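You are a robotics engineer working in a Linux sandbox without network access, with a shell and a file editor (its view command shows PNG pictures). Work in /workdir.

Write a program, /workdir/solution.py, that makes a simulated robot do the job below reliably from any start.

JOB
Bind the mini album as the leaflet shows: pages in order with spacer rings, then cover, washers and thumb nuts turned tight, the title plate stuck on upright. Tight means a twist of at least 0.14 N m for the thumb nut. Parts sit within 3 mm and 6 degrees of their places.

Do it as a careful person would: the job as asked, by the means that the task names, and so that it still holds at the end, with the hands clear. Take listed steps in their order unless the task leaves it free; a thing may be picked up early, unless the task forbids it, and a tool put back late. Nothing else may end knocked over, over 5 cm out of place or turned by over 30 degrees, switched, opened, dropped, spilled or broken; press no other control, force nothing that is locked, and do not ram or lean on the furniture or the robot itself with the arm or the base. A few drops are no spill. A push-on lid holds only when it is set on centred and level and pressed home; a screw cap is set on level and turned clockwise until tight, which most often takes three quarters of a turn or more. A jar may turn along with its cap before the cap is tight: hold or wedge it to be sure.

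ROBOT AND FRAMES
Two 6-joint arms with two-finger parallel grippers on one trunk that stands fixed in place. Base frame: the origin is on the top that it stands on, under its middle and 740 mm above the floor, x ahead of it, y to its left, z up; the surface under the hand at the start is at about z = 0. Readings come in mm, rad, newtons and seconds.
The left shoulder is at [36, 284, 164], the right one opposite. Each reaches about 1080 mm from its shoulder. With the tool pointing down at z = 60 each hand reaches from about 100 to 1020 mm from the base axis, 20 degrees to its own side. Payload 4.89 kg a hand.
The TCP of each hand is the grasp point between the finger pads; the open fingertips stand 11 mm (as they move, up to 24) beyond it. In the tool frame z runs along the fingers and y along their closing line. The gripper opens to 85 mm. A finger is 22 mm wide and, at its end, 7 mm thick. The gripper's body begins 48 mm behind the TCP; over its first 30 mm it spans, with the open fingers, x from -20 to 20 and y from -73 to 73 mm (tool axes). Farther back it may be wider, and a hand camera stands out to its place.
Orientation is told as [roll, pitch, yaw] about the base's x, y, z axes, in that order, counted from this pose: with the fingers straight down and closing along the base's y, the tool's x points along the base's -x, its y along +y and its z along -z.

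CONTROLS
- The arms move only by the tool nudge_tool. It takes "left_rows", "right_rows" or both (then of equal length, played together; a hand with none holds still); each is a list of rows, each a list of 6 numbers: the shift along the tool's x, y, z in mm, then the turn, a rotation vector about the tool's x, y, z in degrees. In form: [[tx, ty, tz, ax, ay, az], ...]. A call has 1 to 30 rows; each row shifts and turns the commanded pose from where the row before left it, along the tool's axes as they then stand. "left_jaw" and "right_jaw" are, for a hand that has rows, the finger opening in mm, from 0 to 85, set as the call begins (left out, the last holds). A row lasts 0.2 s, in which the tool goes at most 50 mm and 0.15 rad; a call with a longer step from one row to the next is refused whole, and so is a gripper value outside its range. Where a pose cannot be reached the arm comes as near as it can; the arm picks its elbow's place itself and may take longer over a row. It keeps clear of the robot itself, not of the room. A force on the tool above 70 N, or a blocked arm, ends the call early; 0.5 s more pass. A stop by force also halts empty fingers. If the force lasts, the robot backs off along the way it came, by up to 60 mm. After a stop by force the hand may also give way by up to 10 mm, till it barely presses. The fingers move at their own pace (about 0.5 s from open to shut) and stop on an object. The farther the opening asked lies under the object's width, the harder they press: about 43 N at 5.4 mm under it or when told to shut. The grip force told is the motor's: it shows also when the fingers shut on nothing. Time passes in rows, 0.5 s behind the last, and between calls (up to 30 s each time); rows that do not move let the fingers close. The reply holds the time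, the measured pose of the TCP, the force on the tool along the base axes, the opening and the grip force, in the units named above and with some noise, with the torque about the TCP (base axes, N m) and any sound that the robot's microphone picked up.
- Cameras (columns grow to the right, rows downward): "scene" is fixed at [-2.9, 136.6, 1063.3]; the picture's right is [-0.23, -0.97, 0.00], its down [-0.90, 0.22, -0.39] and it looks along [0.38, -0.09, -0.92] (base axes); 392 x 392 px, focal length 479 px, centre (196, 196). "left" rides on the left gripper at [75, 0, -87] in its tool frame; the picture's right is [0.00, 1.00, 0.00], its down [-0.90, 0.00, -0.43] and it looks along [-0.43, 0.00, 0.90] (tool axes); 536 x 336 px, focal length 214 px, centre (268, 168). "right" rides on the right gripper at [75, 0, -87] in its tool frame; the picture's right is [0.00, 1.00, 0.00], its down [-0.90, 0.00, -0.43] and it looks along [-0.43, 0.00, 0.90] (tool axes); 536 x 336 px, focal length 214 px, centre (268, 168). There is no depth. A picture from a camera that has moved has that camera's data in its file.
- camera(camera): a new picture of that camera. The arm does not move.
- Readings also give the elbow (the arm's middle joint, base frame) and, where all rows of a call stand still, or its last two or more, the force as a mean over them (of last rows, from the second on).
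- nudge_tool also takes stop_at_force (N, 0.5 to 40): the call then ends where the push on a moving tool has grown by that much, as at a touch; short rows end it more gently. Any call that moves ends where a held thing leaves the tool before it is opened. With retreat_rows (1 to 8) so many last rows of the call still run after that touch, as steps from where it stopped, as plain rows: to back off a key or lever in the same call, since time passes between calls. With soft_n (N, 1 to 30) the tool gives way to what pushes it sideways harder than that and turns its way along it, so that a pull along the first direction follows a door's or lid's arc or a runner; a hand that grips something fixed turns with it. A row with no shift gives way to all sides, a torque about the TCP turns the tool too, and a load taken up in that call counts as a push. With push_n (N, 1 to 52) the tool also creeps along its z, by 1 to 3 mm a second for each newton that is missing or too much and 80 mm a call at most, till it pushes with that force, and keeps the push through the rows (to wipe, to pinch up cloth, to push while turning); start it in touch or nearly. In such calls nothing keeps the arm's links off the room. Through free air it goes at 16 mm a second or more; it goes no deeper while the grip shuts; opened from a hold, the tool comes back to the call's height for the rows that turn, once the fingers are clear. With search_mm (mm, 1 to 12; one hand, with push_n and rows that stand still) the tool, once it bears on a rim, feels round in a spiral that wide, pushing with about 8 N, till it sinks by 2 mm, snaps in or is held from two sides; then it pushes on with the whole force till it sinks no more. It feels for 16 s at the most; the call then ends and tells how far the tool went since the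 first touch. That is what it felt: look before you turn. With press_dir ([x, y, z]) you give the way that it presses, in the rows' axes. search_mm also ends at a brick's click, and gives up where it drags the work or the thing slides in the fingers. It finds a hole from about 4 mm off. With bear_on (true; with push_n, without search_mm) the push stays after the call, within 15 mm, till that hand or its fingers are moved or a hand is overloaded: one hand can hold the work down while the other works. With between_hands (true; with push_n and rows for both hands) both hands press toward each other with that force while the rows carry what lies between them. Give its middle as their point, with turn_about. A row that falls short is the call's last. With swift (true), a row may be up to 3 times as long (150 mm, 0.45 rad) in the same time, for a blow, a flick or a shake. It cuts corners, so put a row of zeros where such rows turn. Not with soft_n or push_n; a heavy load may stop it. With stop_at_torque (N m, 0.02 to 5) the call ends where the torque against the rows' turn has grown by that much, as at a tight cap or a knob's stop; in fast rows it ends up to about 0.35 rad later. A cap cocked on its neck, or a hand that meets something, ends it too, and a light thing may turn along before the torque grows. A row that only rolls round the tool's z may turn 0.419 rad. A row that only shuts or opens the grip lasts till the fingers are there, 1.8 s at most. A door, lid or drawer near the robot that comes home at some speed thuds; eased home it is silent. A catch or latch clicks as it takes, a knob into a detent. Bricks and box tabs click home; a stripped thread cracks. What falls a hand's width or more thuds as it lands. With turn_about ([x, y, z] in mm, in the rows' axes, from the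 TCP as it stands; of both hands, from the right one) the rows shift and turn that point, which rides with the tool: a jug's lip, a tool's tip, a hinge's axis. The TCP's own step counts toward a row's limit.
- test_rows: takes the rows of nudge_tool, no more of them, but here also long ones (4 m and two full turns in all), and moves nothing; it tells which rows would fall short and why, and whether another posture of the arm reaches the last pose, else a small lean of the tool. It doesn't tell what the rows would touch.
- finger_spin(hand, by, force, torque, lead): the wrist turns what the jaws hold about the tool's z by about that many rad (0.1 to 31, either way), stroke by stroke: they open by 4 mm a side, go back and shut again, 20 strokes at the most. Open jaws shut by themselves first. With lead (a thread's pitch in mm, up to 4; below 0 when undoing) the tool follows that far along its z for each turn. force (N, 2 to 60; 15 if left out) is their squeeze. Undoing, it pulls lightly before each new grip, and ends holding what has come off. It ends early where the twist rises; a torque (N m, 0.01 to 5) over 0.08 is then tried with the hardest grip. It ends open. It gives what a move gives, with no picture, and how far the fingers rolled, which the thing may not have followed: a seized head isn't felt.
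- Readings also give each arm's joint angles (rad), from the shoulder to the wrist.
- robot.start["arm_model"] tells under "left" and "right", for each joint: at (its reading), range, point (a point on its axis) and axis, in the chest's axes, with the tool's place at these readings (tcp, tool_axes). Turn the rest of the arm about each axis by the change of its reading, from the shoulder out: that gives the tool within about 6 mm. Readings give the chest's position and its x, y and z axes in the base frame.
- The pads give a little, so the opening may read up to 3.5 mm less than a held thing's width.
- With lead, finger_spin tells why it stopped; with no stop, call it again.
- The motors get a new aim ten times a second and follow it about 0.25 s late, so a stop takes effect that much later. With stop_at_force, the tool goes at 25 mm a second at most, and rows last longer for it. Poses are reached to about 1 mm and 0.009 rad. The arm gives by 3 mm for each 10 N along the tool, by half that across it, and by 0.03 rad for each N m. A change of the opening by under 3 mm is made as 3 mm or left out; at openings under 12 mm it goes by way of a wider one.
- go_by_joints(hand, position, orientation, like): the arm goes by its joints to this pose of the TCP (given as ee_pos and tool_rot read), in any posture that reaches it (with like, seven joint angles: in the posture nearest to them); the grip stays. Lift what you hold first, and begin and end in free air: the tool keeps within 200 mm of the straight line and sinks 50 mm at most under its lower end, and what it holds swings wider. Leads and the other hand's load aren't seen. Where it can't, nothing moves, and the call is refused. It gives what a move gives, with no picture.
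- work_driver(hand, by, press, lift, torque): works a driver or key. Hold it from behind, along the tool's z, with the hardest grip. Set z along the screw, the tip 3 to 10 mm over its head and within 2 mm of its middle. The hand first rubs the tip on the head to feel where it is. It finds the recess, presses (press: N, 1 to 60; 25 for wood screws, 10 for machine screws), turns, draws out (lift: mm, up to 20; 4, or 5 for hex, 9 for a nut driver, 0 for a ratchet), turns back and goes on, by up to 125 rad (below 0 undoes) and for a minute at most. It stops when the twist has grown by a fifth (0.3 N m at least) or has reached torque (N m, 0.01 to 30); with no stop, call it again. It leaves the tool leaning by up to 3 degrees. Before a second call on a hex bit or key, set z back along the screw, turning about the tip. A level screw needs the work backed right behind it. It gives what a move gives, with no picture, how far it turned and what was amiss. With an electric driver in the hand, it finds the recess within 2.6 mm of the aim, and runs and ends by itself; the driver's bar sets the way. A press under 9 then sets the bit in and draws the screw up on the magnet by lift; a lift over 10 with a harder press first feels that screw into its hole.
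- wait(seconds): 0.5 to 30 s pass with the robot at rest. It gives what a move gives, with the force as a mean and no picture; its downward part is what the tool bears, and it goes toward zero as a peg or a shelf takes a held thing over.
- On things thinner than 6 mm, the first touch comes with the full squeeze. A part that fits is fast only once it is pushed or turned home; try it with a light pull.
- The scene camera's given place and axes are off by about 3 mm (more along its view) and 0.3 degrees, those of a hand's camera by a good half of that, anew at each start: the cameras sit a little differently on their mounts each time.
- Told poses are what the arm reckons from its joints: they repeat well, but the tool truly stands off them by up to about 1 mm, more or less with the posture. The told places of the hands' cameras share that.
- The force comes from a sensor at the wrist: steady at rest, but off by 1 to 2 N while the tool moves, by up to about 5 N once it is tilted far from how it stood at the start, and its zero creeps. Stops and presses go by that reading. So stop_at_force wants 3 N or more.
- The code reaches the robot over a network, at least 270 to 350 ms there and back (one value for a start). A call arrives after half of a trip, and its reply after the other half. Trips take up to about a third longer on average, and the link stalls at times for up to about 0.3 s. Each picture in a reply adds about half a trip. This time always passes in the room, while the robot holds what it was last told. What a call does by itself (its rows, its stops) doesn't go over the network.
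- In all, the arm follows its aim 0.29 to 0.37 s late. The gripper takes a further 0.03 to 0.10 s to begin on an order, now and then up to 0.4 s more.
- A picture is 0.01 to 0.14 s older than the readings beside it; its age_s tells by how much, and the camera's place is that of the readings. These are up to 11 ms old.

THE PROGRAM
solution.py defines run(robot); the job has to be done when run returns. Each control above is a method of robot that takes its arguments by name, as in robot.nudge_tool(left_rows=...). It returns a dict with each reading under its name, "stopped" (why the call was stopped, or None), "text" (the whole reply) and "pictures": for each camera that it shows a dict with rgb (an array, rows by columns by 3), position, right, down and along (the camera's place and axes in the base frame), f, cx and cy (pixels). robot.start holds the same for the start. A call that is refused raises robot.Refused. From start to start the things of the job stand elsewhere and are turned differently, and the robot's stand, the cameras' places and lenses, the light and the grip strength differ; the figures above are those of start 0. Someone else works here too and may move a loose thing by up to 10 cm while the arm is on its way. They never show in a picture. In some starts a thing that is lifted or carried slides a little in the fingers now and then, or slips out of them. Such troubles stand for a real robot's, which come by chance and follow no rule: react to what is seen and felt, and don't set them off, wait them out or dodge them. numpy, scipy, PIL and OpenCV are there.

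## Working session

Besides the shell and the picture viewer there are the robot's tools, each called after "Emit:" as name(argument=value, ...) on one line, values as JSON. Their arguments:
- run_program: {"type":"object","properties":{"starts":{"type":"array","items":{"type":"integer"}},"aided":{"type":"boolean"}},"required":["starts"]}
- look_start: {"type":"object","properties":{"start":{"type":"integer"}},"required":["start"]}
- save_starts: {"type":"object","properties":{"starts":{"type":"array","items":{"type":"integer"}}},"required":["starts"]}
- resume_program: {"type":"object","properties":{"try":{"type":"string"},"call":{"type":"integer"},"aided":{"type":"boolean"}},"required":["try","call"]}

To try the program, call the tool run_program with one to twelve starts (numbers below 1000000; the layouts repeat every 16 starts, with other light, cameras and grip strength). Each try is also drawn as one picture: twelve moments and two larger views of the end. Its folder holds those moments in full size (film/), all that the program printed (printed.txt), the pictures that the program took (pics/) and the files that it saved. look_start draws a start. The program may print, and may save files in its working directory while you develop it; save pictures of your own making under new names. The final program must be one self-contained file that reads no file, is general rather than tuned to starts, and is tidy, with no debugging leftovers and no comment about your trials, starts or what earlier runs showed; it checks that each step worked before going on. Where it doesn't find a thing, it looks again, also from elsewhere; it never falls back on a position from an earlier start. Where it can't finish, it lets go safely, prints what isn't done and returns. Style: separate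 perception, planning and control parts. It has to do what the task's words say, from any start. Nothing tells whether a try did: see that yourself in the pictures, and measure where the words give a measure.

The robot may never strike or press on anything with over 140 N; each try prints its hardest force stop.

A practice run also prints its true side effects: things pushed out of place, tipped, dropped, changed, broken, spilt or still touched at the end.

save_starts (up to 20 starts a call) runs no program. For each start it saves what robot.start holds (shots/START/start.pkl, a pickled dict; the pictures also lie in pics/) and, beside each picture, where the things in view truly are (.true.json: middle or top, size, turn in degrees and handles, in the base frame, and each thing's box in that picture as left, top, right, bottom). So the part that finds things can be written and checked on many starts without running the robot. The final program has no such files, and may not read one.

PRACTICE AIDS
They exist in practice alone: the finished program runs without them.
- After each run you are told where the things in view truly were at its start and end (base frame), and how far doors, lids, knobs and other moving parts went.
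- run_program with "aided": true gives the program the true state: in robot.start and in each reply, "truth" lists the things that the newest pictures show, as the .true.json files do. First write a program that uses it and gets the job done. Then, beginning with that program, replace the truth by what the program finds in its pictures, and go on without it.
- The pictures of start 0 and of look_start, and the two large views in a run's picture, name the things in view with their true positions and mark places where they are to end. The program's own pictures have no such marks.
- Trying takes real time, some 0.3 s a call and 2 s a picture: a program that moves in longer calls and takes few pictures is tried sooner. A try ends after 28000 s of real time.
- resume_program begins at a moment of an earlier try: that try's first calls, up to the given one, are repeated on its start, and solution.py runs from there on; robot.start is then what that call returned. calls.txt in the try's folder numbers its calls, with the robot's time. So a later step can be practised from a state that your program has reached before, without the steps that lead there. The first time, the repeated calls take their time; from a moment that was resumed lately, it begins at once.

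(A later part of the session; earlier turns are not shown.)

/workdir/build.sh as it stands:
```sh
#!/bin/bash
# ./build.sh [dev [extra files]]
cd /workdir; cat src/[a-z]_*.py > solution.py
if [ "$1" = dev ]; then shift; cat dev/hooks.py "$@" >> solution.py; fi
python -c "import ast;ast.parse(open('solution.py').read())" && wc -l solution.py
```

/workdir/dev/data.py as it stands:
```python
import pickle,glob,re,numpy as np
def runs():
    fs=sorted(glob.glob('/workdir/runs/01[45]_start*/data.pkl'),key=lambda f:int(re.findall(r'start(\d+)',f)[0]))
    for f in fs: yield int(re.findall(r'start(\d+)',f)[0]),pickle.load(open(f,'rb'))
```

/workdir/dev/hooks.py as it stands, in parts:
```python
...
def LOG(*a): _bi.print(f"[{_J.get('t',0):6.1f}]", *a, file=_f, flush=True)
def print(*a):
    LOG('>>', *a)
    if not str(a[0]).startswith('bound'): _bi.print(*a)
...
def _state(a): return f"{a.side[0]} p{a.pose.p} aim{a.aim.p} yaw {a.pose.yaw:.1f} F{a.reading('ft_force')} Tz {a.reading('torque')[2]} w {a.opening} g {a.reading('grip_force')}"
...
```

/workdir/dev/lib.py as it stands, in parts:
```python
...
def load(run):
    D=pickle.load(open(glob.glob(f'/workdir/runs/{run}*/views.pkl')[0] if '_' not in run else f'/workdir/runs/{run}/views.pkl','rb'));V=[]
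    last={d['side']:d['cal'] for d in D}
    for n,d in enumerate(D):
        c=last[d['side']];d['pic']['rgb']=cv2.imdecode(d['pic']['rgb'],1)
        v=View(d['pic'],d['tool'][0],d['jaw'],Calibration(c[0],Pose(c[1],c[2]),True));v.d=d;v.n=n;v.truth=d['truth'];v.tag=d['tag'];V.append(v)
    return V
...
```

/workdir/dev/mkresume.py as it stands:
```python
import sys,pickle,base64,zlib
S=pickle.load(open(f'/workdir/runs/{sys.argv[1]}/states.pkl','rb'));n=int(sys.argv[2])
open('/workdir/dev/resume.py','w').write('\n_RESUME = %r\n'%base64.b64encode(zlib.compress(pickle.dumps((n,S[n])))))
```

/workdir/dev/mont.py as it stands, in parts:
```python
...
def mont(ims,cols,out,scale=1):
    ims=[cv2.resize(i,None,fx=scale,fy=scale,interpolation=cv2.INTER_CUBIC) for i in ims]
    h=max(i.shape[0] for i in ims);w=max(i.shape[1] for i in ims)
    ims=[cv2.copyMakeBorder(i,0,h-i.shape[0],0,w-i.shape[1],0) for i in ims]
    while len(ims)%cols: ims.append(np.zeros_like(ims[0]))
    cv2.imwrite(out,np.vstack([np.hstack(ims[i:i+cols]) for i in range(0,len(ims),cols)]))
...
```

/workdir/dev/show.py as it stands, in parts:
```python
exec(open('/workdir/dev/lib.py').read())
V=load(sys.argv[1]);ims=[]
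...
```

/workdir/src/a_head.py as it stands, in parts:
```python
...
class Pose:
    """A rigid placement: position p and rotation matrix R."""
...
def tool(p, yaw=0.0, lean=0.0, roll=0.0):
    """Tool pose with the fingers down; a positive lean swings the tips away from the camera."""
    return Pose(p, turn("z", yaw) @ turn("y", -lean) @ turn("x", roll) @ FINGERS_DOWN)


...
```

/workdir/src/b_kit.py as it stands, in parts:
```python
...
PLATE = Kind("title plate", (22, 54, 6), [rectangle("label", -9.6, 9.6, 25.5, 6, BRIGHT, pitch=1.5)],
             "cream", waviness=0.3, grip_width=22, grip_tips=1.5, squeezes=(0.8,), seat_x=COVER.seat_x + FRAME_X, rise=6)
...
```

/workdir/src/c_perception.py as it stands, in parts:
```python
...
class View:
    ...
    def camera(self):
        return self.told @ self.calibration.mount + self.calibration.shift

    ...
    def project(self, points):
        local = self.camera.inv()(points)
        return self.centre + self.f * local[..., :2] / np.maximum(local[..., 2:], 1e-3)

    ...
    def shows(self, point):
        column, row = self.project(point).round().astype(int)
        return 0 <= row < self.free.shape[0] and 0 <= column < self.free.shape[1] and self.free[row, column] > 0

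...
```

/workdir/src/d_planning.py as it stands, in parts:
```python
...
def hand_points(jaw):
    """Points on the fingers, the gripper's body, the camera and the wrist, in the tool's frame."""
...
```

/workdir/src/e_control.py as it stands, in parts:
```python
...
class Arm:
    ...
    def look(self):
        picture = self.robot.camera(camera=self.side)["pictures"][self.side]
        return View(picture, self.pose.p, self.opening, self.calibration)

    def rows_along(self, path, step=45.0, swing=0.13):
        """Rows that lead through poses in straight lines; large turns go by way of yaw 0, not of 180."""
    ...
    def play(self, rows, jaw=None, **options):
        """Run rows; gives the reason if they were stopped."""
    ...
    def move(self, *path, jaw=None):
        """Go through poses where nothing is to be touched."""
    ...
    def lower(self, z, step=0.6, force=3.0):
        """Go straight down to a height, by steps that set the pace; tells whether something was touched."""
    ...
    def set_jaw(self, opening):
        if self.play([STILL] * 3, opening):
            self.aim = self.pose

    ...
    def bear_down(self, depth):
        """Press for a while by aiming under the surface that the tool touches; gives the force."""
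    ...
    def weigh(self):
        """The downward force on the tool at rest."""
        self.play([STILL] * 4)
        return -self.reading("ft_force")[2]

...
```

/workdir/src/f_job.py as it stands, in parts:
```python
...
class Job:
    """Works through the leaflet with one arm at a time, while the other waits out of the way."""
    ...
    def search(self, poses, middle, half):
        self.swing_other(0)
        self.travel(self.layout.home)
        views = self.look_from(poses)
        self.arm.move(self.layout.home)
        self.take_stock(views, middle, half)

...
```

View /workdir/view/show.png

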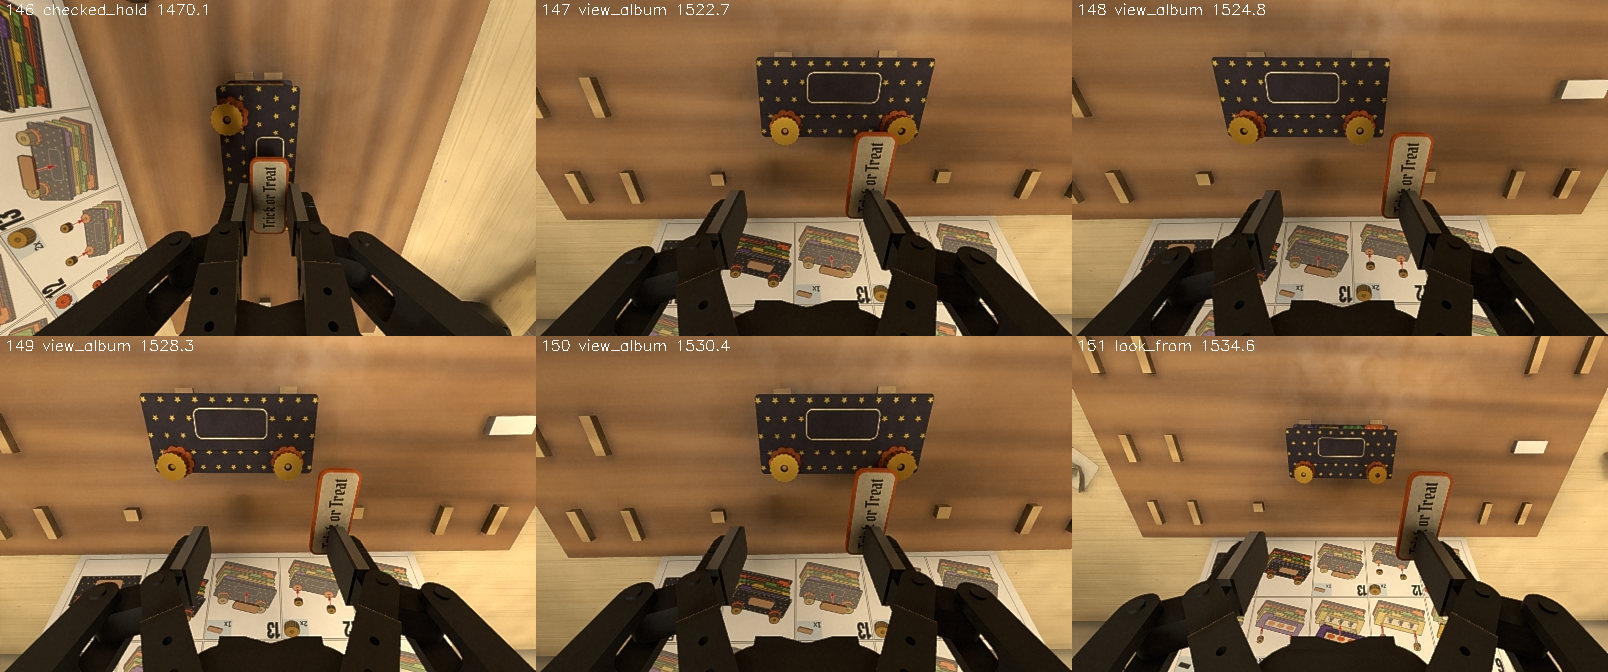

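```bash
cd /workdir && python dev/mkresume.py 039_start17 691 && cat > dev/x.py <<'EOF'

def _FIX(job):
    job.arm.reply = job.arm.robot.start; job.arm.aim = job.arm.pose
def _plate(job, tag):
    v = job.arm.look()
    T = [(t['centre'], t['yaw'], t['tilt']) for t in v.truth if 'plate' in t['name']]
    LOG('##', tag, v.n, T, _state(job.arm)); return T
def _x(job):
    a = job.arm; step = job.to_do[-1]; R = tool((0,0,0), job.album.yaw + 90).R
    def top(y, R=R, jaw=0):
        p = Pose(job.album(step.seat.p + (0, y, PLATE.size[2])), R)
        pts = hand_points(jaw) @ R.T; low = pts[pts[:, 2] < pts[:, 2].min() + 0.3].mean(0)
        return p + (-low)
    def trial(tag, y, R, lift, depth=10):
        p = top(y, R)
        a.move(p + (0, 0, 5)); t = a.lower(p.p[2] - 3); f = a.bear_down(depth)
        if lift: a.play(a.rows_along([p + (0, 0, 3)], lift)); a.aim = p + (0, 0, 3)
        a.move(p + (0, 0, 5)); a.move(p + (0, 0, 25)); 
        T = _plate(job, f'{tag} y{y} f{f}')
        return T and T[0][0][2] > 66
    for y in (14, 14, 10, 14, 0, 0, -14, 14, 18, 14):
        if trial('flat', y, R, 0): break
    else: return
    LOG('weigh', a.weigh())
    for tag, lift in (('again fast', 0), ('again slow', 0.3)):
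        if not trial(tag, y, R, lift): return
Job.run = _x
Job.withdraw = lambda j: None
EOF
./build.sh dev dev/resume.py dev/x.py; for s in 19 23; do awk '/left_jaw.: 0.0/{n=NR} {l[NR]=$0} END{for(i=n;i<=NR;i++)print l[i]}' runs/039_start$s/full.txt | awk '{print $1, $(NF-2), $(NF-1)}' | head -13 | tr '\n' ';' | cut -c1-300; echo; done
```

```text
1625 solution.py
592 0.0 32.7;593 0.0 32.0;594 by as;595 0.0 29.9;596 0.0 31.9;597 0.0 32.2;598 by as;599 0.0 30.4;600 0.0 31.7;601 0.0 32.3;602 by as;603 0.0 30.1;604 0.0 32.2;

535 0.0 18.0;536 0.0 17.6;537 by as;538 0.0 12.0;539 0.0 17.7;540 0.0 17.5;541 by as;542 0.0 12.0;543 0.0 17.8;544 0.0 18.2;545 by as;546 0.0 12.3;547 0.0 17.6;
```

Emit:
resume_program(try="039_start17", call=711, aided=true)

```text
start 17: the program ran to its end; ended at 1641 s after 60 calls; force stops 0; side effects: none; picture: runs/040_start17/film.png
truly, at the start (base frame, mm): album page middle [370.0, -170.0, 21.0], turned -90.0 degrees; spacer ring middle [555.0, 414.0, 4.0], turned -50.0 degrees; spacer ring middle [362.0, 205.0, 12.0], turned 8.0 degrees; album page middle [265.0, 340.0, 21.0], turned -90.0 degrees; spacer ring middle [265.0, 83.0, 12.0], turned 166.0 degrees; spacer ring middle [194.0, -242.0, 12.0], turned -54.0 degrees; album page middle [470.0, 340.0, 21.0], turned -90.0 degrees; spacer ring middle [334.0, -73.0, 12.0], turned -128.0 degrees; spacer ring middle [158.0, -25.0, 4.0], turned -15.0 degrees; album page middle [265.0, -170.0, 21.0], turned -90.0 degrees; spacer ring middle [116.0, 177.0, 4.0], turned 142.0 degrees; spacer ring middle [401.0, -25.0, 12.0], turned 82.0 degrees; album front cover middle [471.0, -170.0, 18.0], turned -90.0 degrees; title plate middle [370.0, 340.0, 19.0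], turned -90.0 degrees; flower washer middle [460.0, 210.0, 18.0], turned -90.0 degrees; flower washer middle [460.0, -40.0, 18.0], turned -90.0 degrees
truly, at the end (base frame, mm): album page middle [371.0, 85.0, 17.0], turned -90.0 degrees; album page middle [371.0, 85.0, 28.0], turned -91.0 degrees; album page middle [371.0, 85.0, 39.0], turned -91.0 degrees; album front cover middle [372.0, 86.0, 57.0], turned -91.0 degrees; title plate middle [365.0, 83.0, 62.0], turned -91.0 degrees; flower washer middle [391.0, 127.0, 60.0], turned -91.0 degrees; flower washer middle [390.0, 43.0, 60.0], turned -95.0 degrees; thumb nut middle [390.0, 43.0, 68.0], turned 43.0 degrees; thumb nut middle [391.0, 127.0, 68.0], turned -9.0 degrees; album back cover middle [371.0, 85.0, 40.0], turned -91.0 degrees; album project board middle [356.0, 85.0, 8.0], turned -90.0 degrees; album leaflet middle [617.0, 85.0, 133.0], turned -90.0 degrees
Not done: title plate at 59 mm
```

```bash
cd /workdir && grep "##" runs/040_start17/log.txt | cut -c1-200
```

```text
[1507.4] ## flat y14 f27.4 0 [([363.0, 85.0, 62.0], -91.0, 0)] l p[363.  100.2 113.8] aim[362.69 100.65 113.79] yaw 89.2 F[0.8, 0.6, -0.9] Tz 0.0 w 0.0 g 27.5
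[1522.3] ## flat y14 f26.5 1 [([363.0, 85.0, 62.0], -91.0, 0)] l p[362.8 100.5 113.7] aim[362.65 100.71 113.77] yaw 89.2 F[0.8, -0.1, -0.5] Tz -0.01 w 0.0 g 27.3
[1536.9] ## flat y10 f27.0 2 [([363.0, 85.0, 62.0], -91.0, 0)] l p[362.6  96.9 113.4] aim[362.57  96.79 113.71] yaw 89.2 F[0.9, 0.4, -1.2] Tz 0.0 w 0.0 g 27.4
[1551.8] ## flat y14 f26.8 3 [([363.0, 85.0, 62.0], -91.0, 0)] l p[362.7 100.6 114. ] aim[362.63 100.73 113.83] yaw 89.2 F[1.3, 0.7, -0.8] Tz -0.01 w 0.0 g 27.1
[1567.0] ## flat y0 f23.2 4 [([364.0, 84.0, 62.0], -91.0, 0)] l p[362.7  86.9 113.7] aim[362.47  86.79 113.77] yaw 89.2 F[1.1, 0.1, -0.8] Tz -0.01 w 0.0 g 27.3
[1581.7] ## flat y0 f25.5 5 [([365.0, 84.0, 62.0], -91.0, 0)] l p[362.8  86.5 113.6] aim[362.49  86.71 113.75] yaw 89.2 F[0.6, 0.6, -1.2] Tz -0.01 w 0.0 g 27.1
[1596.2] ## flat y-14 f25.9 6 [([365.0, 83.0, 62.0], -91.0, 0)] l p[361.9  72.6 114.1] aim[362.16  72.73 113.85] yaw 89.3 F[1.1, 0.2, -0.8] Tz 0.0 w 0.0 g 27.4
[1610.8] ## flat y14 f26.7 7 [([365.0, 83.0, 62.0], -91.0, 0)] l p[362.6 100.7 113.9] aim[362.61 100.75 113.81] yaw 89.3 F[0.3, 0.9, -1.2] Tz -0.01 w 0.0 g 26.5
[1625.7] ## flat y18 f26.8 8 [([365.0, 83.0, 62.0], -91.0, 0)] l p[362.6 104.7 113.9] aim[362.66 104.75 113.81] yaw 89.1 F[0.5, 0.3, -0.8] Tz -0.01 w 0.0 g 28.0
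[1640.7] ## flat y14 f26.2 9 [([365.0, 83.0, 62.0], -91.0, 0)] l p[362.4 100.7 113.5] aim[362.57 100.75 113.73] yaw 89.1 F[1.6, 0.7, -0.4] Tz -0.01 w 0.0 g 27.5
```

```bash
cd /workdir && python - <<'EOF'
s=open('dev/x.py').read()
a=s.index("    for y in (14, 14, 10"); b=s.index("Job.run = _x")
s=s[:a]+'''    _plate(job, 'start'); a.move(a.aim + (0,0,20)); _plate(job, 'up'); LOG('weigh', a.weigh())
    y = 14
    for tag, lift in (('again fast', 0), ('again slow', 0.3), ('again fast', 0)):
        if not trial(tag, y, R, lift): return
    p = top(y); a.move(p + (0, 0, 5)); a.lower(p.p[2] - 3); a.set_jaw(12); a.move(p + (0,0,25)); _plate(job, 'opened')
'''+s[b:]
open('dev/x.py','w').write(s)
EOF
./build.sh dev dev/resume.py dev/x.py
```

```text
1624 solution.py
```

Emit:
resume_program(try="039_start17", call=715, aided=true)

```text
start 17: the program ran to its end; ended at 1551 s after 18 calls; force stops 0; side effects: none; picture: runs/041_start17/film.png
truly, at the start (base frame, mm): album page middle [370.0, -170.0, 21.0], turned -90.0 degrees; spacer ring middle [555.0, 414.0, 4.0], turned -50.0 degrees; spacer ring middle [362.0, 205.0, 12.0], turned 8.0 degrees; album page middle [265.0, 340.0, 21.0], turned -90.0 degrees; spacer ring middle [265.0, 83.0, 12.0], turned 166.0 degrees; spacer ring middle [194.0, -242.0, 12.0], turned -54.0 degrees; album page middle [470.0, 340.0, 21.0], turned -90.0 degrees; spacer ring middle [334.0, -73.0, 12.0], turned -128.0 degrees; spacer ring middle [158.0, -25.0, 4.0], turned -15.0 degrees; album page middle [265.0, -170.0, 21.0], turned -90.0 degrees; spacer ring middle [116.0, 177.0, 4.0], turned 142.0 degrees; spacer ring middle [401.0, -25.0, 12.0], turned 82.0 degrees; album front cover middle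 [471.0, -170.0, 18.0], turned -90.0 degrees; title plate middle [370.0, 340.0, 19.0], turned -90.0 degrees; flower washer middle [460.0, 210.0, 18.0], turned -90.0 degrees; flower washer middle [460.0, -40.0, 18.0], turned -90.0 degrees
truly, at the end (base frame, mm): album page middle [370.0, 86.0, 17.0], turned -90.0 degrees; album page middle [370.0, 86.0, 28.0], turned -91.0 degrees; album page middle [370.0, 86.0, 39.0], turned -91.0 degrees; album front cover middle [371.0, 86.0, 57.0], turned -91.0 degrees; title plate middle [364.0, 85.0, 62.0], turned -90.0 degrees; flower washer middle [390.0, 128.0, 60.0], turned -91.0 degrees; flower washer middle [389.0, 44.0, 60.0], turned -95.0 degrees; thumb nut middle [390.0, 44.0, 68.0], turned 43.0 degrees; thumb nut middle [390.0, 128.0, 68.0], turned -9.0 degrees; album back cover middle [371.0, 86.0, 40.0], turned -90.0 degrees; album project board middle [355.0, 86.0, 8.0], turned -90.0 degrees; album leaflet middle [617.0, 85.0, 133.0], turned -90.0 degrees
Not done: title plate at 59 mm
```

```bash
cd /workdir && grep "##\|weigh\|bear\|touch" runs/041_start17/log.txt | cut -c1-200
```

```text
[   0.0] ## start 0 [([362.0, 85.0, 66.0], -91.0, 0)] l p[362.1 100.6  93. ] aim[362.1 100.6  93. ] yaw 89.3 F[1.3, 0.0, 0.1] Tz 0.0 w 0.0 g 23.5
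[1507.9] ## up 1 [([363.0, 85.0, 87.0], -91.0, 0)] l p[362.8 100.9 113.5] aim[362.24 100.66 113.1 ] yaw 89.3 F[0.6, 0.7, -1.1] Tz -0.01 w 0.0 g 24.5
[1510.2]    weigh 1.1
[1510.2] weigh 1.1
[1515.1]    touch to 85.8 l p[363.2 100.4  88.7] aim[362.71 100.69  88.7 ] yaw 89.3 F[0.5, 0.3, 0.1] Tz 0.02 w 0.0 g 24.4
[1522.2]    bear 26.6 l p[363.5 100.3  88. ] aim[362.71 100.69  78.7 ] yaw 89.1 F[-5.5, 4.3, 26.6] Tz -0.05 w 0.0 g 23.9
[1524.9] ## again fast y14 f26.6 2 [([363.0, 85.0, 87.0], -90.0, 0)] l p[363.1 100.9 113.5] aim[362.71 100.79 113.73] yaw 89.2 F[0.6, 0.7, -0.2] Tz -0.01 w 0.0 g 24.1
[1530.2]    touch to 85.8 l p[363.3 100.5  88.8] aim[362.59 100.73  88.8 ] yaw 89.2 F[1.6, 0.2, 0.5] Tz 0.01 w 0.0 g 24.1
[1537.1]    bear 26.7 l p[363.7 100.5  88.1] aim[362.59 100.73  78.8 ] yaw 89.1 F[-4.3, 4.3, 26.7] Tz -0.01 w 0.0 g 24.0
[1550.7] ## again slow y14 f26.7 3 [([364.0, 85.0, 62.0], -90.0, 0)] l p[362.7 100.3 113. ] aim[362.63 100.67 113.63] yaw 89.2 F[1.3, 0.4, -0.6] Tz 0.0 w 0.0 g 27.5
```

```bash
cd /workdir && for d in runs/039_*; do echo "$d: $(grep ' bear ' $d/log.txt | sed -E 's/.*bear ([0-9.]+) . p\[([^]]*)\].*F\[([^]]*)\].* g (.*)/\1 (\3) g\4;/' | tr '\n' ' ')"; done; awk '$1>=536 && $1<=543' runs/039_start20/full.txt | cut -c1-150
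```

```text
runs/039_start16: 
runs/039_start17: 24.1 (-3.2, 2.6, 24.1) g24.0; 26.8 (-4.9, 4.3, 26.8) g23.9; 25.3 (-1.9, 4.2, 25.3) g24.1; 
runs/039_start19: 24.5 (-3.7, 3.6, 24.5) g29.9; 26.7 (-4.9, 5.4, 26.7) g30.4; 25.4 (-4.8, 4.7, 25.4) g30.1; 
runs/039_start20: 14.6 (1.1, -1.0, 14.6) g17.3; 
runs/039_start21: 12.5 (0.5, -0.9, 12.5) g20.9; 
runs/039_start22: 18.9 (0.7, 1.6, 18.9) g27.8; 26.4 (-4.4, 6.4, 26.4) g27.7; 25.8 (-3.7, 5.1, 25.8) g28.4; 
runs/039_start23: 22.4 (-2.3, 2.1, 22.4) g12.0; 25.2 (-4.9, 4.8, 25.2) g12.0; 25.4 (-4.7, 4.6, 25.4) g12.3; 
runs/039_start25: 24.3 (-2.1, 5.3, 24.3) g17.0; 26.2 (-5.1, 5.4, 26.2) g16.7; 25.7 (-5.6, 5.5, 25.7) g17.2; 
runs/039_start26: 
runs/039_start27: 25.6 (-2.6, 1.1, 25.6) g23.0; 27.8 (-4.7, 5.0, 27.8) g23.1; 27.3 (-4.2, 5.1, 27.3) g23.1; 
runs/039_start29: 
runs/039_start31: 23.2 (-1.9, 1.5, 23.2) g24.3; 25.6 (-6.2, 4.4, 25.6) g24.0; 24.4 (-5.9, 4.3, 24.4) g24.3; 
536 1280.5 nudge_ l 8 {'stop_at_force': 3.0} [362.3, -15.5, 84.1] [0.0, -0.002, 1.557] [-0.5, -0.1, 1.3] 21.6 1.3 []
537 1282.4 nudge_ l 3 {'left_jaw': 30.0} [362.3, -15.5, 84.0] [0.0, -0.002, 1.557] [-0.9, -0.1, 0.4] 29.5 0.1 []
538 1283.8 nudge_ l 2 {} [362.3, -15.2, 108.3] [0.0, -0.002, 1.557] [-0.3, 0.1, -0.5] 29.5 0.2 []
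539 1285.7 nudge_ l 3 {'left_jaw': 0.0} [362.3, -15.2, 108.3] [0.0, -0.002, 1.557] [-0.2, 0.1, 0.1] 0.0 21.7 []
540 1287.2 nudge_ l 2 {} [362.4, -15.5, 93.8] [0.0, -0.002, 1.557] [-0.3, -0.4, 0.5] 0.0 22.3 []
541 1290.7 nudge_ l 14 {'stop_at_force': 3.0} [362.1, -15.5, 88.7] [0.0, -0.002, 1.557] [0.1, -0.2, 0.3] 0.0 16.4 ['stopped in row 13 (left hand): the
542 1297.7 nudge_ l 30 {} [362.6, -16.0, 88.2] [-0.005, 0.0, 1.557] [1.1, -1.0, 14.6] 0.0 17.3 []
543 1299.1 nudge_ l 2 {} [361.7, -15.5, 93.4] [0.0, -0.002, 1.557] [-0.8, 0.1, 0.1] 0.0 22.0 []
```

```bash
cd /workdir && awk '$1>=655 && $1<=663' runs/039_start26/full.txt | cut -c1-180; echo; awk '/== bind call .* cover/{f=1} f' runs/039_start16/log.txt | cut -c1-230 | head -22
```

```text
655 1242.2 nudge_ l 2 {'left_jaw': 31.0} [389.6, 42.9, 89.0] [0.002, -0.002, 0.522] [-0.3, 0.1, 0.5] 31.4 0.0 []
656 1244.1 nudge_ l 3 {'left_jaw': 0.0} [389.5, 42.9, 89.1] [0.0, -0.002, 0.522] [-0.4, 0.2, 1.2] 20.8 36.2 []
657 1245.4 nudge_ l 30 {'stop_at_torque': 0.25} [389.5, 42.8, 89.1] [0.0, -0.002, 0.492] [-0.1, 0.5, 0.4] 20.8 36.8 ['stopped in row 3 (left hand): the torque grew by the amount as
658 1247.1 nudge_ l 3 {'left_jaw': 31.0} [389.5, 42.8, 89.0] [0.0, -0.002, 0.503] [-0.5, 0.5, -0.1] 31.4 0.1 []
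660 1250.5 nudge_ l 11 {'left_jaw': 33.0} [366.6, 384.2, 136.1] [0.005, 0.003, 1.574] [-1.0, -0.5, 0.3] 34.6 0.0 []
661 1252.1 nudge_ l 3 {} [366.8, 384.3, 136.0] [0.005, 0.001, 1.574] [-0.6, -0.3, 0.2] 34.6 0.0 []
662 1255.8 nudge_ l 14 {'left_jaw': 70.0} [420.6, 113.0, 133.4] [0.003, -0.007, -0.003] [-0.7, 0.2, -0.3] 70.4 0.0 []

[ 687.2] == bind call 396 cover at 55 mm
[ 692.1]    again #91 cover [ 470.75 -169.93   17.53] yaw -0.0 tilt 0 {'frame': 1.0, 'outline': 0.99} seen 1.0 moved [ 0.21 -0.05  0.25] [('over', [471.0, -170.0, 18.0], -90.0, 0)]
[ 694.2]    again #92 cover [ 470.77 -169.96   17.4 ] yaw -0.1 tilt 0 {'frame': 1.0, 'outline': 0.99} seen 2.0 moved [ 0.02 -0.03 -0.13] [('over', [471.0, -170.0, 18.0], -90.0, 0)]
[ 700.3]    took cover shift 0 l p[ 471.2 -170.3   33.4] aim[ 470.83 -170.05   32.45] yaw -89.9 F[0.9, 1.2, 0.8] Tz 0.02 w 56.8 g 18.8 want [ 470.77 -169.96   32.45]
[ 703.3]    inhand #93 cover [-0.31  0.14  0.  ] 0.07 {'frame': 1.0, 'outline': 0.97} 0.93 [372.29  84.55 106.08] [('over', [372.0, 85.0, 107.0], -90.0, 2)]
[ 707.1]    weigh -1.3
[ 718.9]    touch to 69.8 l p[371.2  84.6  75.4] aim[371.41  85.39  75.4 ] yaw -89.9 F[0.2, 1.3, 1.2] Tz 0.02 w 56.8 g 16.8
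[ 728.0]    seated #95 cover [371.5   85.17  60.07] yaw 0.2 tilt 0 {'frame': 0.99, 'outline': 0.7} seen 2.0 off [-0.05 -0.3   3.02] [('over', [371.0, 85.0, 61.0], -90.0, 9)]
[ 736.2]    seated #97 cover [371.48  85.16  59.83] yaw 0.3 tilt 0 {'frame': 1.0, 'outline': 0.85} seen 2.0 off [-0.07 -0.3   2.78] [('over', [371.0, 85.0, 61.0], -90.0, 9)]
[ 736.2]    seated #97 purple page [369.05  87.52  50.99] yaw 0.5 tilt 0 {'outline': 0.22, 'photo': 0.45} seen 1.7 off [-3.01  2.06  1.09] [('page', [371.0, 85.0, 50.0], -90.0, 0)]
[ 736.2]    seated #97 purple page [369.02  89.92  50.82] yaw 0.8 tilt 0 {'outline': 0.3, 'photo': 0.41} seen 1.7 off [-3.04  4.46  0.92] [('page', [371.0, 85.0, 50.0], -90.0, 0)]
[ 736.2] >> cover at 55 mm: it isn't seen on its seat
[ 736.2] == recover call 425 cover at 55 mm
[ 743.2]    seated #99 cover [371.65  85.13  60.22] yaw 0.2 tilt 0 {'frame': 1.0, 'outline': 0.69} seen 2.0 off [ 0.1  -0.33  3.17] [('over', [371.0, 85.0, 61.0], -90.0, 9)]
[ 751.5]    seated #101 cover [371.58  85.24  59.9 ] yaw 0.3 tilt 0 {'frame': 1.0, 'outline': 0.86} seen 2.0 off [ 0.02 -0.22  2.85] [('over', [371.0, 85.0, 61.0], -90.0, 9)]
[ 751.5]    seated #101 purple page [369.15  86.66  50.76] yaw 0.3 tilt 0 {'outline': 0.19, 'photo': 0.51} seen 1.7 off [-2.9   1.2   0.86] [('page', [371.0, 85.0, 50.0], -90.0, 0)]
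[ 751.5]    seated #101 purple page [369.11  89.86  50.85] yaw 0.9 tilt 0 {'outline': 0.33, 'photo': 0.47} seen 1.7 off [-2.94  4.39  0.95] [('page', [371.0, 85.0, 50.0], -90.0, 0)]
[ 808.8] stock [('late', 369, 338, 19, 0.98, 0), ('sher', 460, 209, 17, 0.95, 0), (' nut', 470, 145, 13, 0.95, 0), ('sher', 459, -39, 17, 0.95, 0), (' nut', 347, 235, 13, 0.93, 0)] missing ['cover']
[ 858.6] stock [('late', 369, 338, 19, 0.98, 0), ('sher', 460, 209, 17, 0.95, 0), (' nut', 470, 145, 13, 0.95, 0), ('sher', 459, -39, 17, 0.95, 0), (' nut', 347, 235, 13, 0.93, 0)] missing ['cover']
[ 858.6] >> Stopped: no loose cover is to be seen
[ 860.9] >> Not done: cover at 55 mm; washer on the left post at 59 mm; washer on the right post at 59 mm; thumb nut on the left post at 62 mm; thumb nut on the right post at 62 mm; title plate at 59 mm
[ 860.9] end, cpu 20.765595457
```

```bash
cd /workdir && awk '/== bind call .* thumb nut on the right/{f=1} f' runs/039_start29/log.txt | grep -v "seated\|shift [0-9]* \[" | cut -c1-230 | head -32
```

```text
[1014.8] == bind call 495 thumb nut on the right post at 62 mm
[1019.2]    again #111 thumb nut [543.76 228.53   4.64] yaw 0.0 tilt 0 {'hole': 1.0, 'rim': 0.88} seen 1.0 moved [ 0.83 -0.05 -0.08] []
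[1021.5]    again #112 thumb nut [543.95 228.5    4.63] yaw -0.0 tilt 0 {'hole': 0.96, 'rim': 0.83} seen 2.3 moved [ 0.19 -0.03 -0.01] []
[1028.5]    took thumb nut shift 7.0 l p[543.4 229.4  28.2] aim[543.79 228.72  27.81] yaw -60.1 F[1.0, 0.8, 0.0] Tz -0.04 w 20.9 g 34.9 want [543.87 228.65  27.81]
[1028.5] >> thumb nut on the right post at 62 mm: it has to be laid down and taken anew
[1028.5] == recover call 503 thumb nut on the right post at 62 mm
[1033.8]    text l p[400.9 111.  122.5] aim[543.79 228.72  27.81] yaw -32.0 F[0.3, 1.0, 0.1] Tz -0.02 w 0.0 g 25.8 ['heard: thud', 'stopped in row 10 (left hand): the held thing left the tool; the commanded pose is now the measure
[1033.8] >> thumb nut on the right post at 62 mm: the left arm stopped: stopped in row 10 (left hand): the held thing left the tool; the commanded pose is now the measured one
[1033.8] == recover call 506 thumb nut on the right post at 62 mm
[1083.7] stock [('late', 369, 238, 18, 0.84, 0)] missing ['thumb nut']
[1142.7] stock [('late', 369, 238, 18, 0.84, 0)] missing ['thumb nut']
[1199.7] stock [('late', 369, 238, 18, 0.84, 0), (' nut', 426, 168, 17, 0.61, 88)] missing []
[1211.6]    again #154 thumb nut [427.28 168.7   16.87] yaw -172.5 tilt 83 {'rim': 0.43} seen 0.8 moved [ 0.93  0.26 -0.75] [(' nut', [426.0, 168.0, 19.0], -86.0, 90)]
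[1240.8] stock [('late', 369, 238, 18, 0.84, 0)] missing ['thumb nut']
[1240.8] >> thumb nut on the right post at 62 mm: it isn't where it was seen
[1240.8] == recover call 659 thumb nut on the right post at 62 mm
[1315.7] stock [('late', 369, 238, 18, 0.84, 0)] missing ['thumb nut']
[1375.9] stock [('late', 369, 238, 18, 0.84, 0), (' nut', 426, 167, 17, 0.68, 88)] missing []
[1386.4]    again #195 thumb nut [425.63 170.69  16.63] yaw -168.7 tilt 84 {'rim': 0.41} seen 0.8 moved [-0.76  2.75 -1.07] [(' nut', [426.0, 168.0, 19.0], -86.0, 90)]
[1415.5] stock [('late', 369, 238, 18, 0.84, 0)] missing ['thumb nut']
[1415.5] >> thumb nut on the right post at 62 mm: it isn't where it was seen
[1415.5] == recover call 787 thumb nut on the right post at 62 mm
[1490.0] stock [('late', 369, 238, 18, 0.84, 0)] missing ['thumb nut']
[1548.4] stock [('late', 369, 238, 18, 0.84, 0)] missing ['thumb nut']
[1548.4] >> Stopped: no loose thumb nut is to be seen
[1556.8] >> Not done: thumb nut on the right post at 62 mm; title plate at 59 mm
[1556.8] end, cpu 77.164942088
```

```bash
cd /workdir && cat dev/lib.py; cat > dev/crop.py <<'EOF'
# usage: crop.py RUN x y z half n n n ...  -> crops around a 3D point
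exec(open('/workdir/dev/lib.py').read())
V=load(sys.argv[1]);p=np.array(list(map(float,sys.argv[2:5])));half=float(sys.argv[5]);ims=[]
ns=[int(n) for n in sys.argv[6:]]
for n in ns:
    v=V[n]
    if not v.shows(p): continue
    c=v.project(p);s=half*v.f/np.linalg.norm(v.camera.p-p);k=100/s
    im=cv2.warpAffine(v.rgb[...,::-1],np.array([[k,0,100-k*c[0]],[0,k,100-k*c[1]]]),(200,200),flags=cv2.INTER_CUBIC)
    cv2.putText(im,f"{n} {v.tag[:6]} d{np.linalg.norm(v.camera.p-p):.0f}",(2,12),0,0.4,(255,255,255),1);ims.append(im)
mont(ims[:24],8,'/workdir/view/show.png',1.0)
EOF
python dev/crop.py 039_start29 426 168 18.5 25 $(seq 113 124) 150 151 152 153 154 155 156 157 158 195
```

```text
import glob,sys,time
sys.path.insert(0,'/workdir/dev')
for f in sorted(glob.glob('/workdir/src/[a-z]_*.py')): exec(compile(open(f).read(),f,'exec'))
from data import *
from mont import mont
np.set_printoptions(suppress=True,linewidth=200,precision=2)
def views(d,side,cal=None):
    cal=cal or Calibration();V=[]
    for x in d['D']:
        if x['side']==side:
            v=View(x['pic'],x['tool'][0],x['jaw'],cal);v.tag=x['tag'];v.truth=x['truth'];V.append(v)
    return V
def iscal(v): return isinstance(v.tag,str) and v.tag[:3] in('cal','ove')
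def calviews(s,d,side):
    sh,p,R=pickle.load(open('/workdir/dev/cal.pkl','rb'))[s,side]
    return views(d,side,Calibration(sh,Pose(p,R),True))
def patch(v,pose,hx,hy,res):
    xs=hx-(np.arange(int(2*hx/res))+.5)*res;ys=hy-(np.arange(int(2*hy/res))+.5)*res
    X,Y=np.meshgrid(xs,ys,indexing='ij');uv=v.project(pose(np.stack([X,Y,0*X],-1)))
    return v.sample(v.rgb,uv,cv2.INTER_CUBIC),v.sample(v.free,uv,cv2.INTER_NEAREST)>0

def kind_of(t,B):
    n=t['name']
    if 'page' in n:
        r=np.array(t['centre'][:2])-B[:2]
        return PAGES[int(np.argmin([apart(r,q) for q in((15,-255),(-90,255),(115,255),(-90,-255))]))]
    return {'spacer ring':RING,'thumb nut':NUT,'flower washer':WASHER,'album front cover':COVER,'title plate':PLATE}.get(n)
def true_pose(t): return flat((*t['centre'][:2],t['foot_top_z'][0]))
def pairs(V):
    return [(a,b) for a,b in zip(V,V[1:]) if a.tag[0]=='c1' and b.tag[0]=='c2']

def load(run):
    D=pickle.load(open(glob.glob(f'/workdir/runs/{run}*/views.pkl')[0] if '_' not in run else f'/workdir/runs/{run}/views.pkl','rb'));V=[]
    last={d['side']:d['cal'] for d in D}
    for n,d in enumerate(D):
        c=last[d['side']];d['pic']['rgb']=cv2.imdecode(d['pic']['rgb'],1)
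        v=View(d['pic'],d['tool'][0],d['jaw'],Calibration(c[0],Pose(c[1],c[2]),True));v.d=d;v.n=n;v.truth=d['truth'];v.tag=d['tag'];V.append(v)
    return V
def overlay(v,kind,pose,scale=2,col=(255,0,0),im=None):
    if im is None: im=cv2.resize(v.rgb,None,fx=scale,fy=scale,interpolation=cv2.INTER_CUBIC)[...,::-1].copy()
    for e in kind.edges_seen_from(pose.inv()(v.camera.p)):
        q=(v.project(pose(e['point']))+0.5)*scale-0.5;cv2.circle(im,tuple(int(round(k)) for k in q),1,col,-1)
    return im
KIND={k.name:k for k in LOOSE_KINDS+[BACK]}
```

View /workdir/view/show.png

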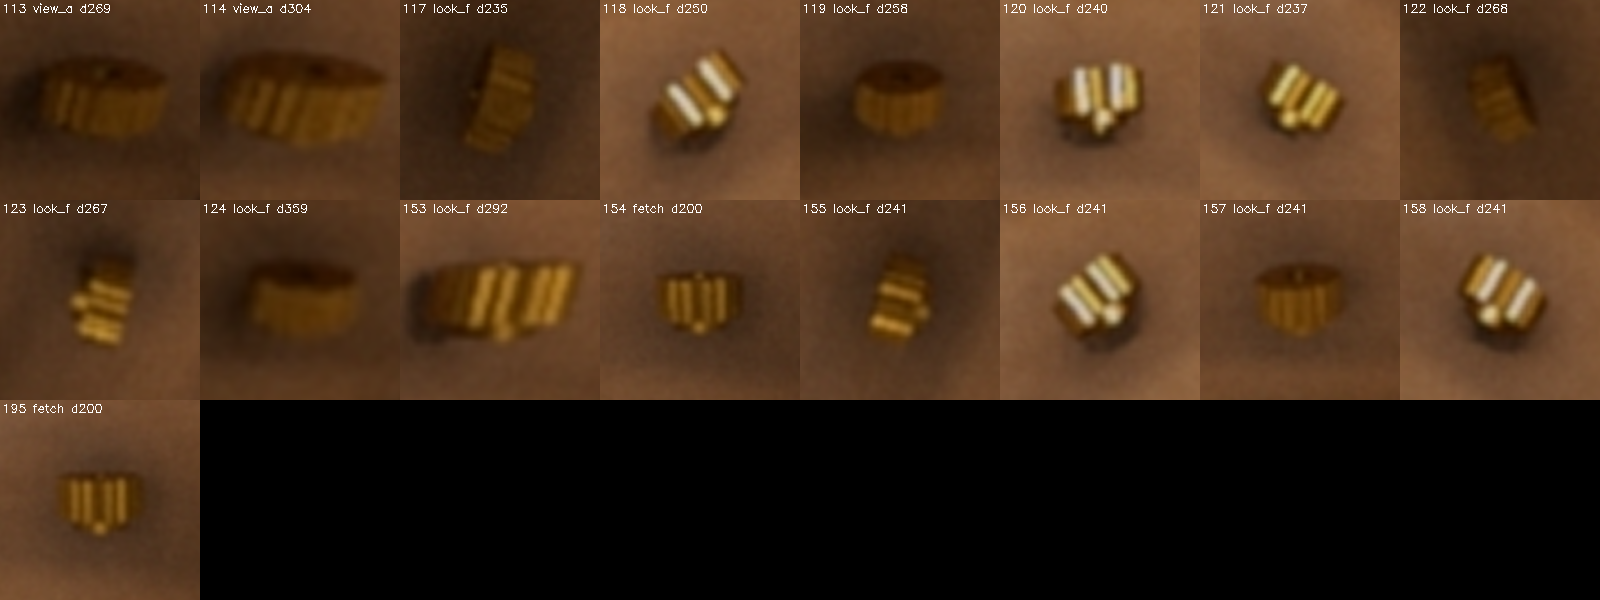

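```bash
cd /workdir && cat > /tmp/n.py <<'EOF'
exec(open('/workdir/dev/lib.py').read())
import re
ims=[]
for run in ('039_start19','039_start23','039_start25','039_start27'):
    V=load(run);L=open(f'/workdir/runs/{run}/log.txt').read()
    m=re.findall(r'again #(\d+) thumb nut \[([^\]]*)\]',L)[:2]; h=re.findall(r'inhand #(\d+) thumb nut.*\} \S+ \[([^\]]*)\]',L)[:1]
    for n,p in m+h:
        v=V[int(n)];p=np.array(list(map(float,p.split())))
        c=v.project(p);s=17*v.f/np.linalg.norm(v.camera.p-p);k=130/s
        im=cv2.warpAffine(v.rgb[...,::-1],np.array([[k,0,130-k*c[0]],[0,k,130-k*c[1]]]),(260,260),flags=cv2.INTER_CUBIC)
        cv2.putText(im,f"{n} d{np.linalg.norm(v.camera.p-p):.0f}",(2,12),0,0.4,(255,255,255),1);ims.append(im)
mont(ims,6,'/workdir/view/show.png',1.0)
print([t for t in V[int(n)].truth if 'nut' in t['name']][:1])
EOF
python /tmp/n.py
```

```text
[]
```

View /workdir/view/show.png

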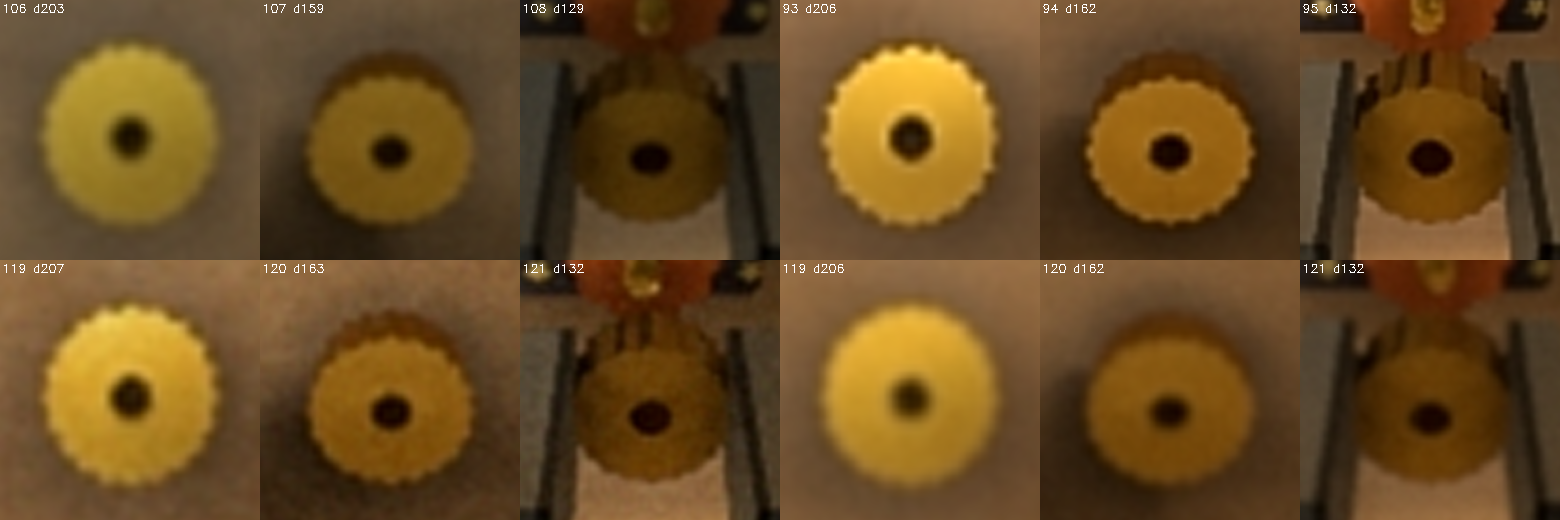

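```bash
cd /workdir && cat > dev/gap.py <<'EOF'
import re,sys,glob,collections,numpy as np
G=collections.defaultdict(list)
for f in sorted(sum([glob.glob(f'/workdir/runs/{r}*/log.txt') for r in sys.argv[1:]],[])):
    k=None
    for l in open(f):
        m=re.search(r'inhand #\d+ ([a-z ]+) \[',l)
        if m: k=m[1].split()[-1];last=None;w=0
        m=re.search(r'touch to (\S+) . p\[\s*\S+\s+\S+\s+(\S+)\s*\]',l)
        if m and k: last=float(m[2])-float(m[1])-3.5
        if 'push 2.5' in l: w+=1
        if k and ('seated' in l or 'spin' in l):
            G[k].append((last,w));k=None
for k,v in G.items():
    a=np.array([x for x,_ in v if x is not None]);print(k,len(v),'no touch',sum(x is None for x,_ in v),'wiggles',np.bincount([w for _,w in v]),'gap pct',np.percentile(a,[0,5,25,50,75,95,100]).round(1) if len(a) else None,np.sort(a)[-6:].round(1))
EOF
python dev/gap.py 028 039
```

```text
page 96 no touch 3 wiggles [19 57 14  4  1  0  1] gap pct [-1.3 -0.8 -0.5 -0.3  0.   0.6  2.9] [0.6 0.6 0.7 0.8 0.9 2.9]
ring 193 no touch 8 wiggles [ 72 112   8   1] gap pct [-2.6 -1.7 -1.2 -0.9 -0.6 -0.  30. ] [ 0.4  0.7  2.2 18.8 24.  30. ]
cover 23 no touch 0 wiggles [ 1 12  5  2  2  0  0  1] gap pct [-2.8 -1.7 -1.  -0.4  0.2  1.9  2.1] [0.2 0.2 0.3 0.7 2.  2.1]
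washer 44 no touch 0 wiggles [14 20  9  0  1] gap pct [-2.  -1.1 -0.5 -0.2  0.   0.6  1.6] [0.5 0.6 0.6 0.6 1.  1.6]
nut 27 no touch 0 wiggles [24  3] gap pct [-1.  -1.  -0.7 -0.3  0.1  1.1  2.1] [0.1 0.2 0.4 0.5 1.3 2.1]
plate 9 no touch 0 wiggles [9] gap pct [-0.9 -0.9 -0.6 -0.5 -0.5  0.1  0.2] [-0.6 -0.5 -0.5 -0.5 -0.1  0.2]
```

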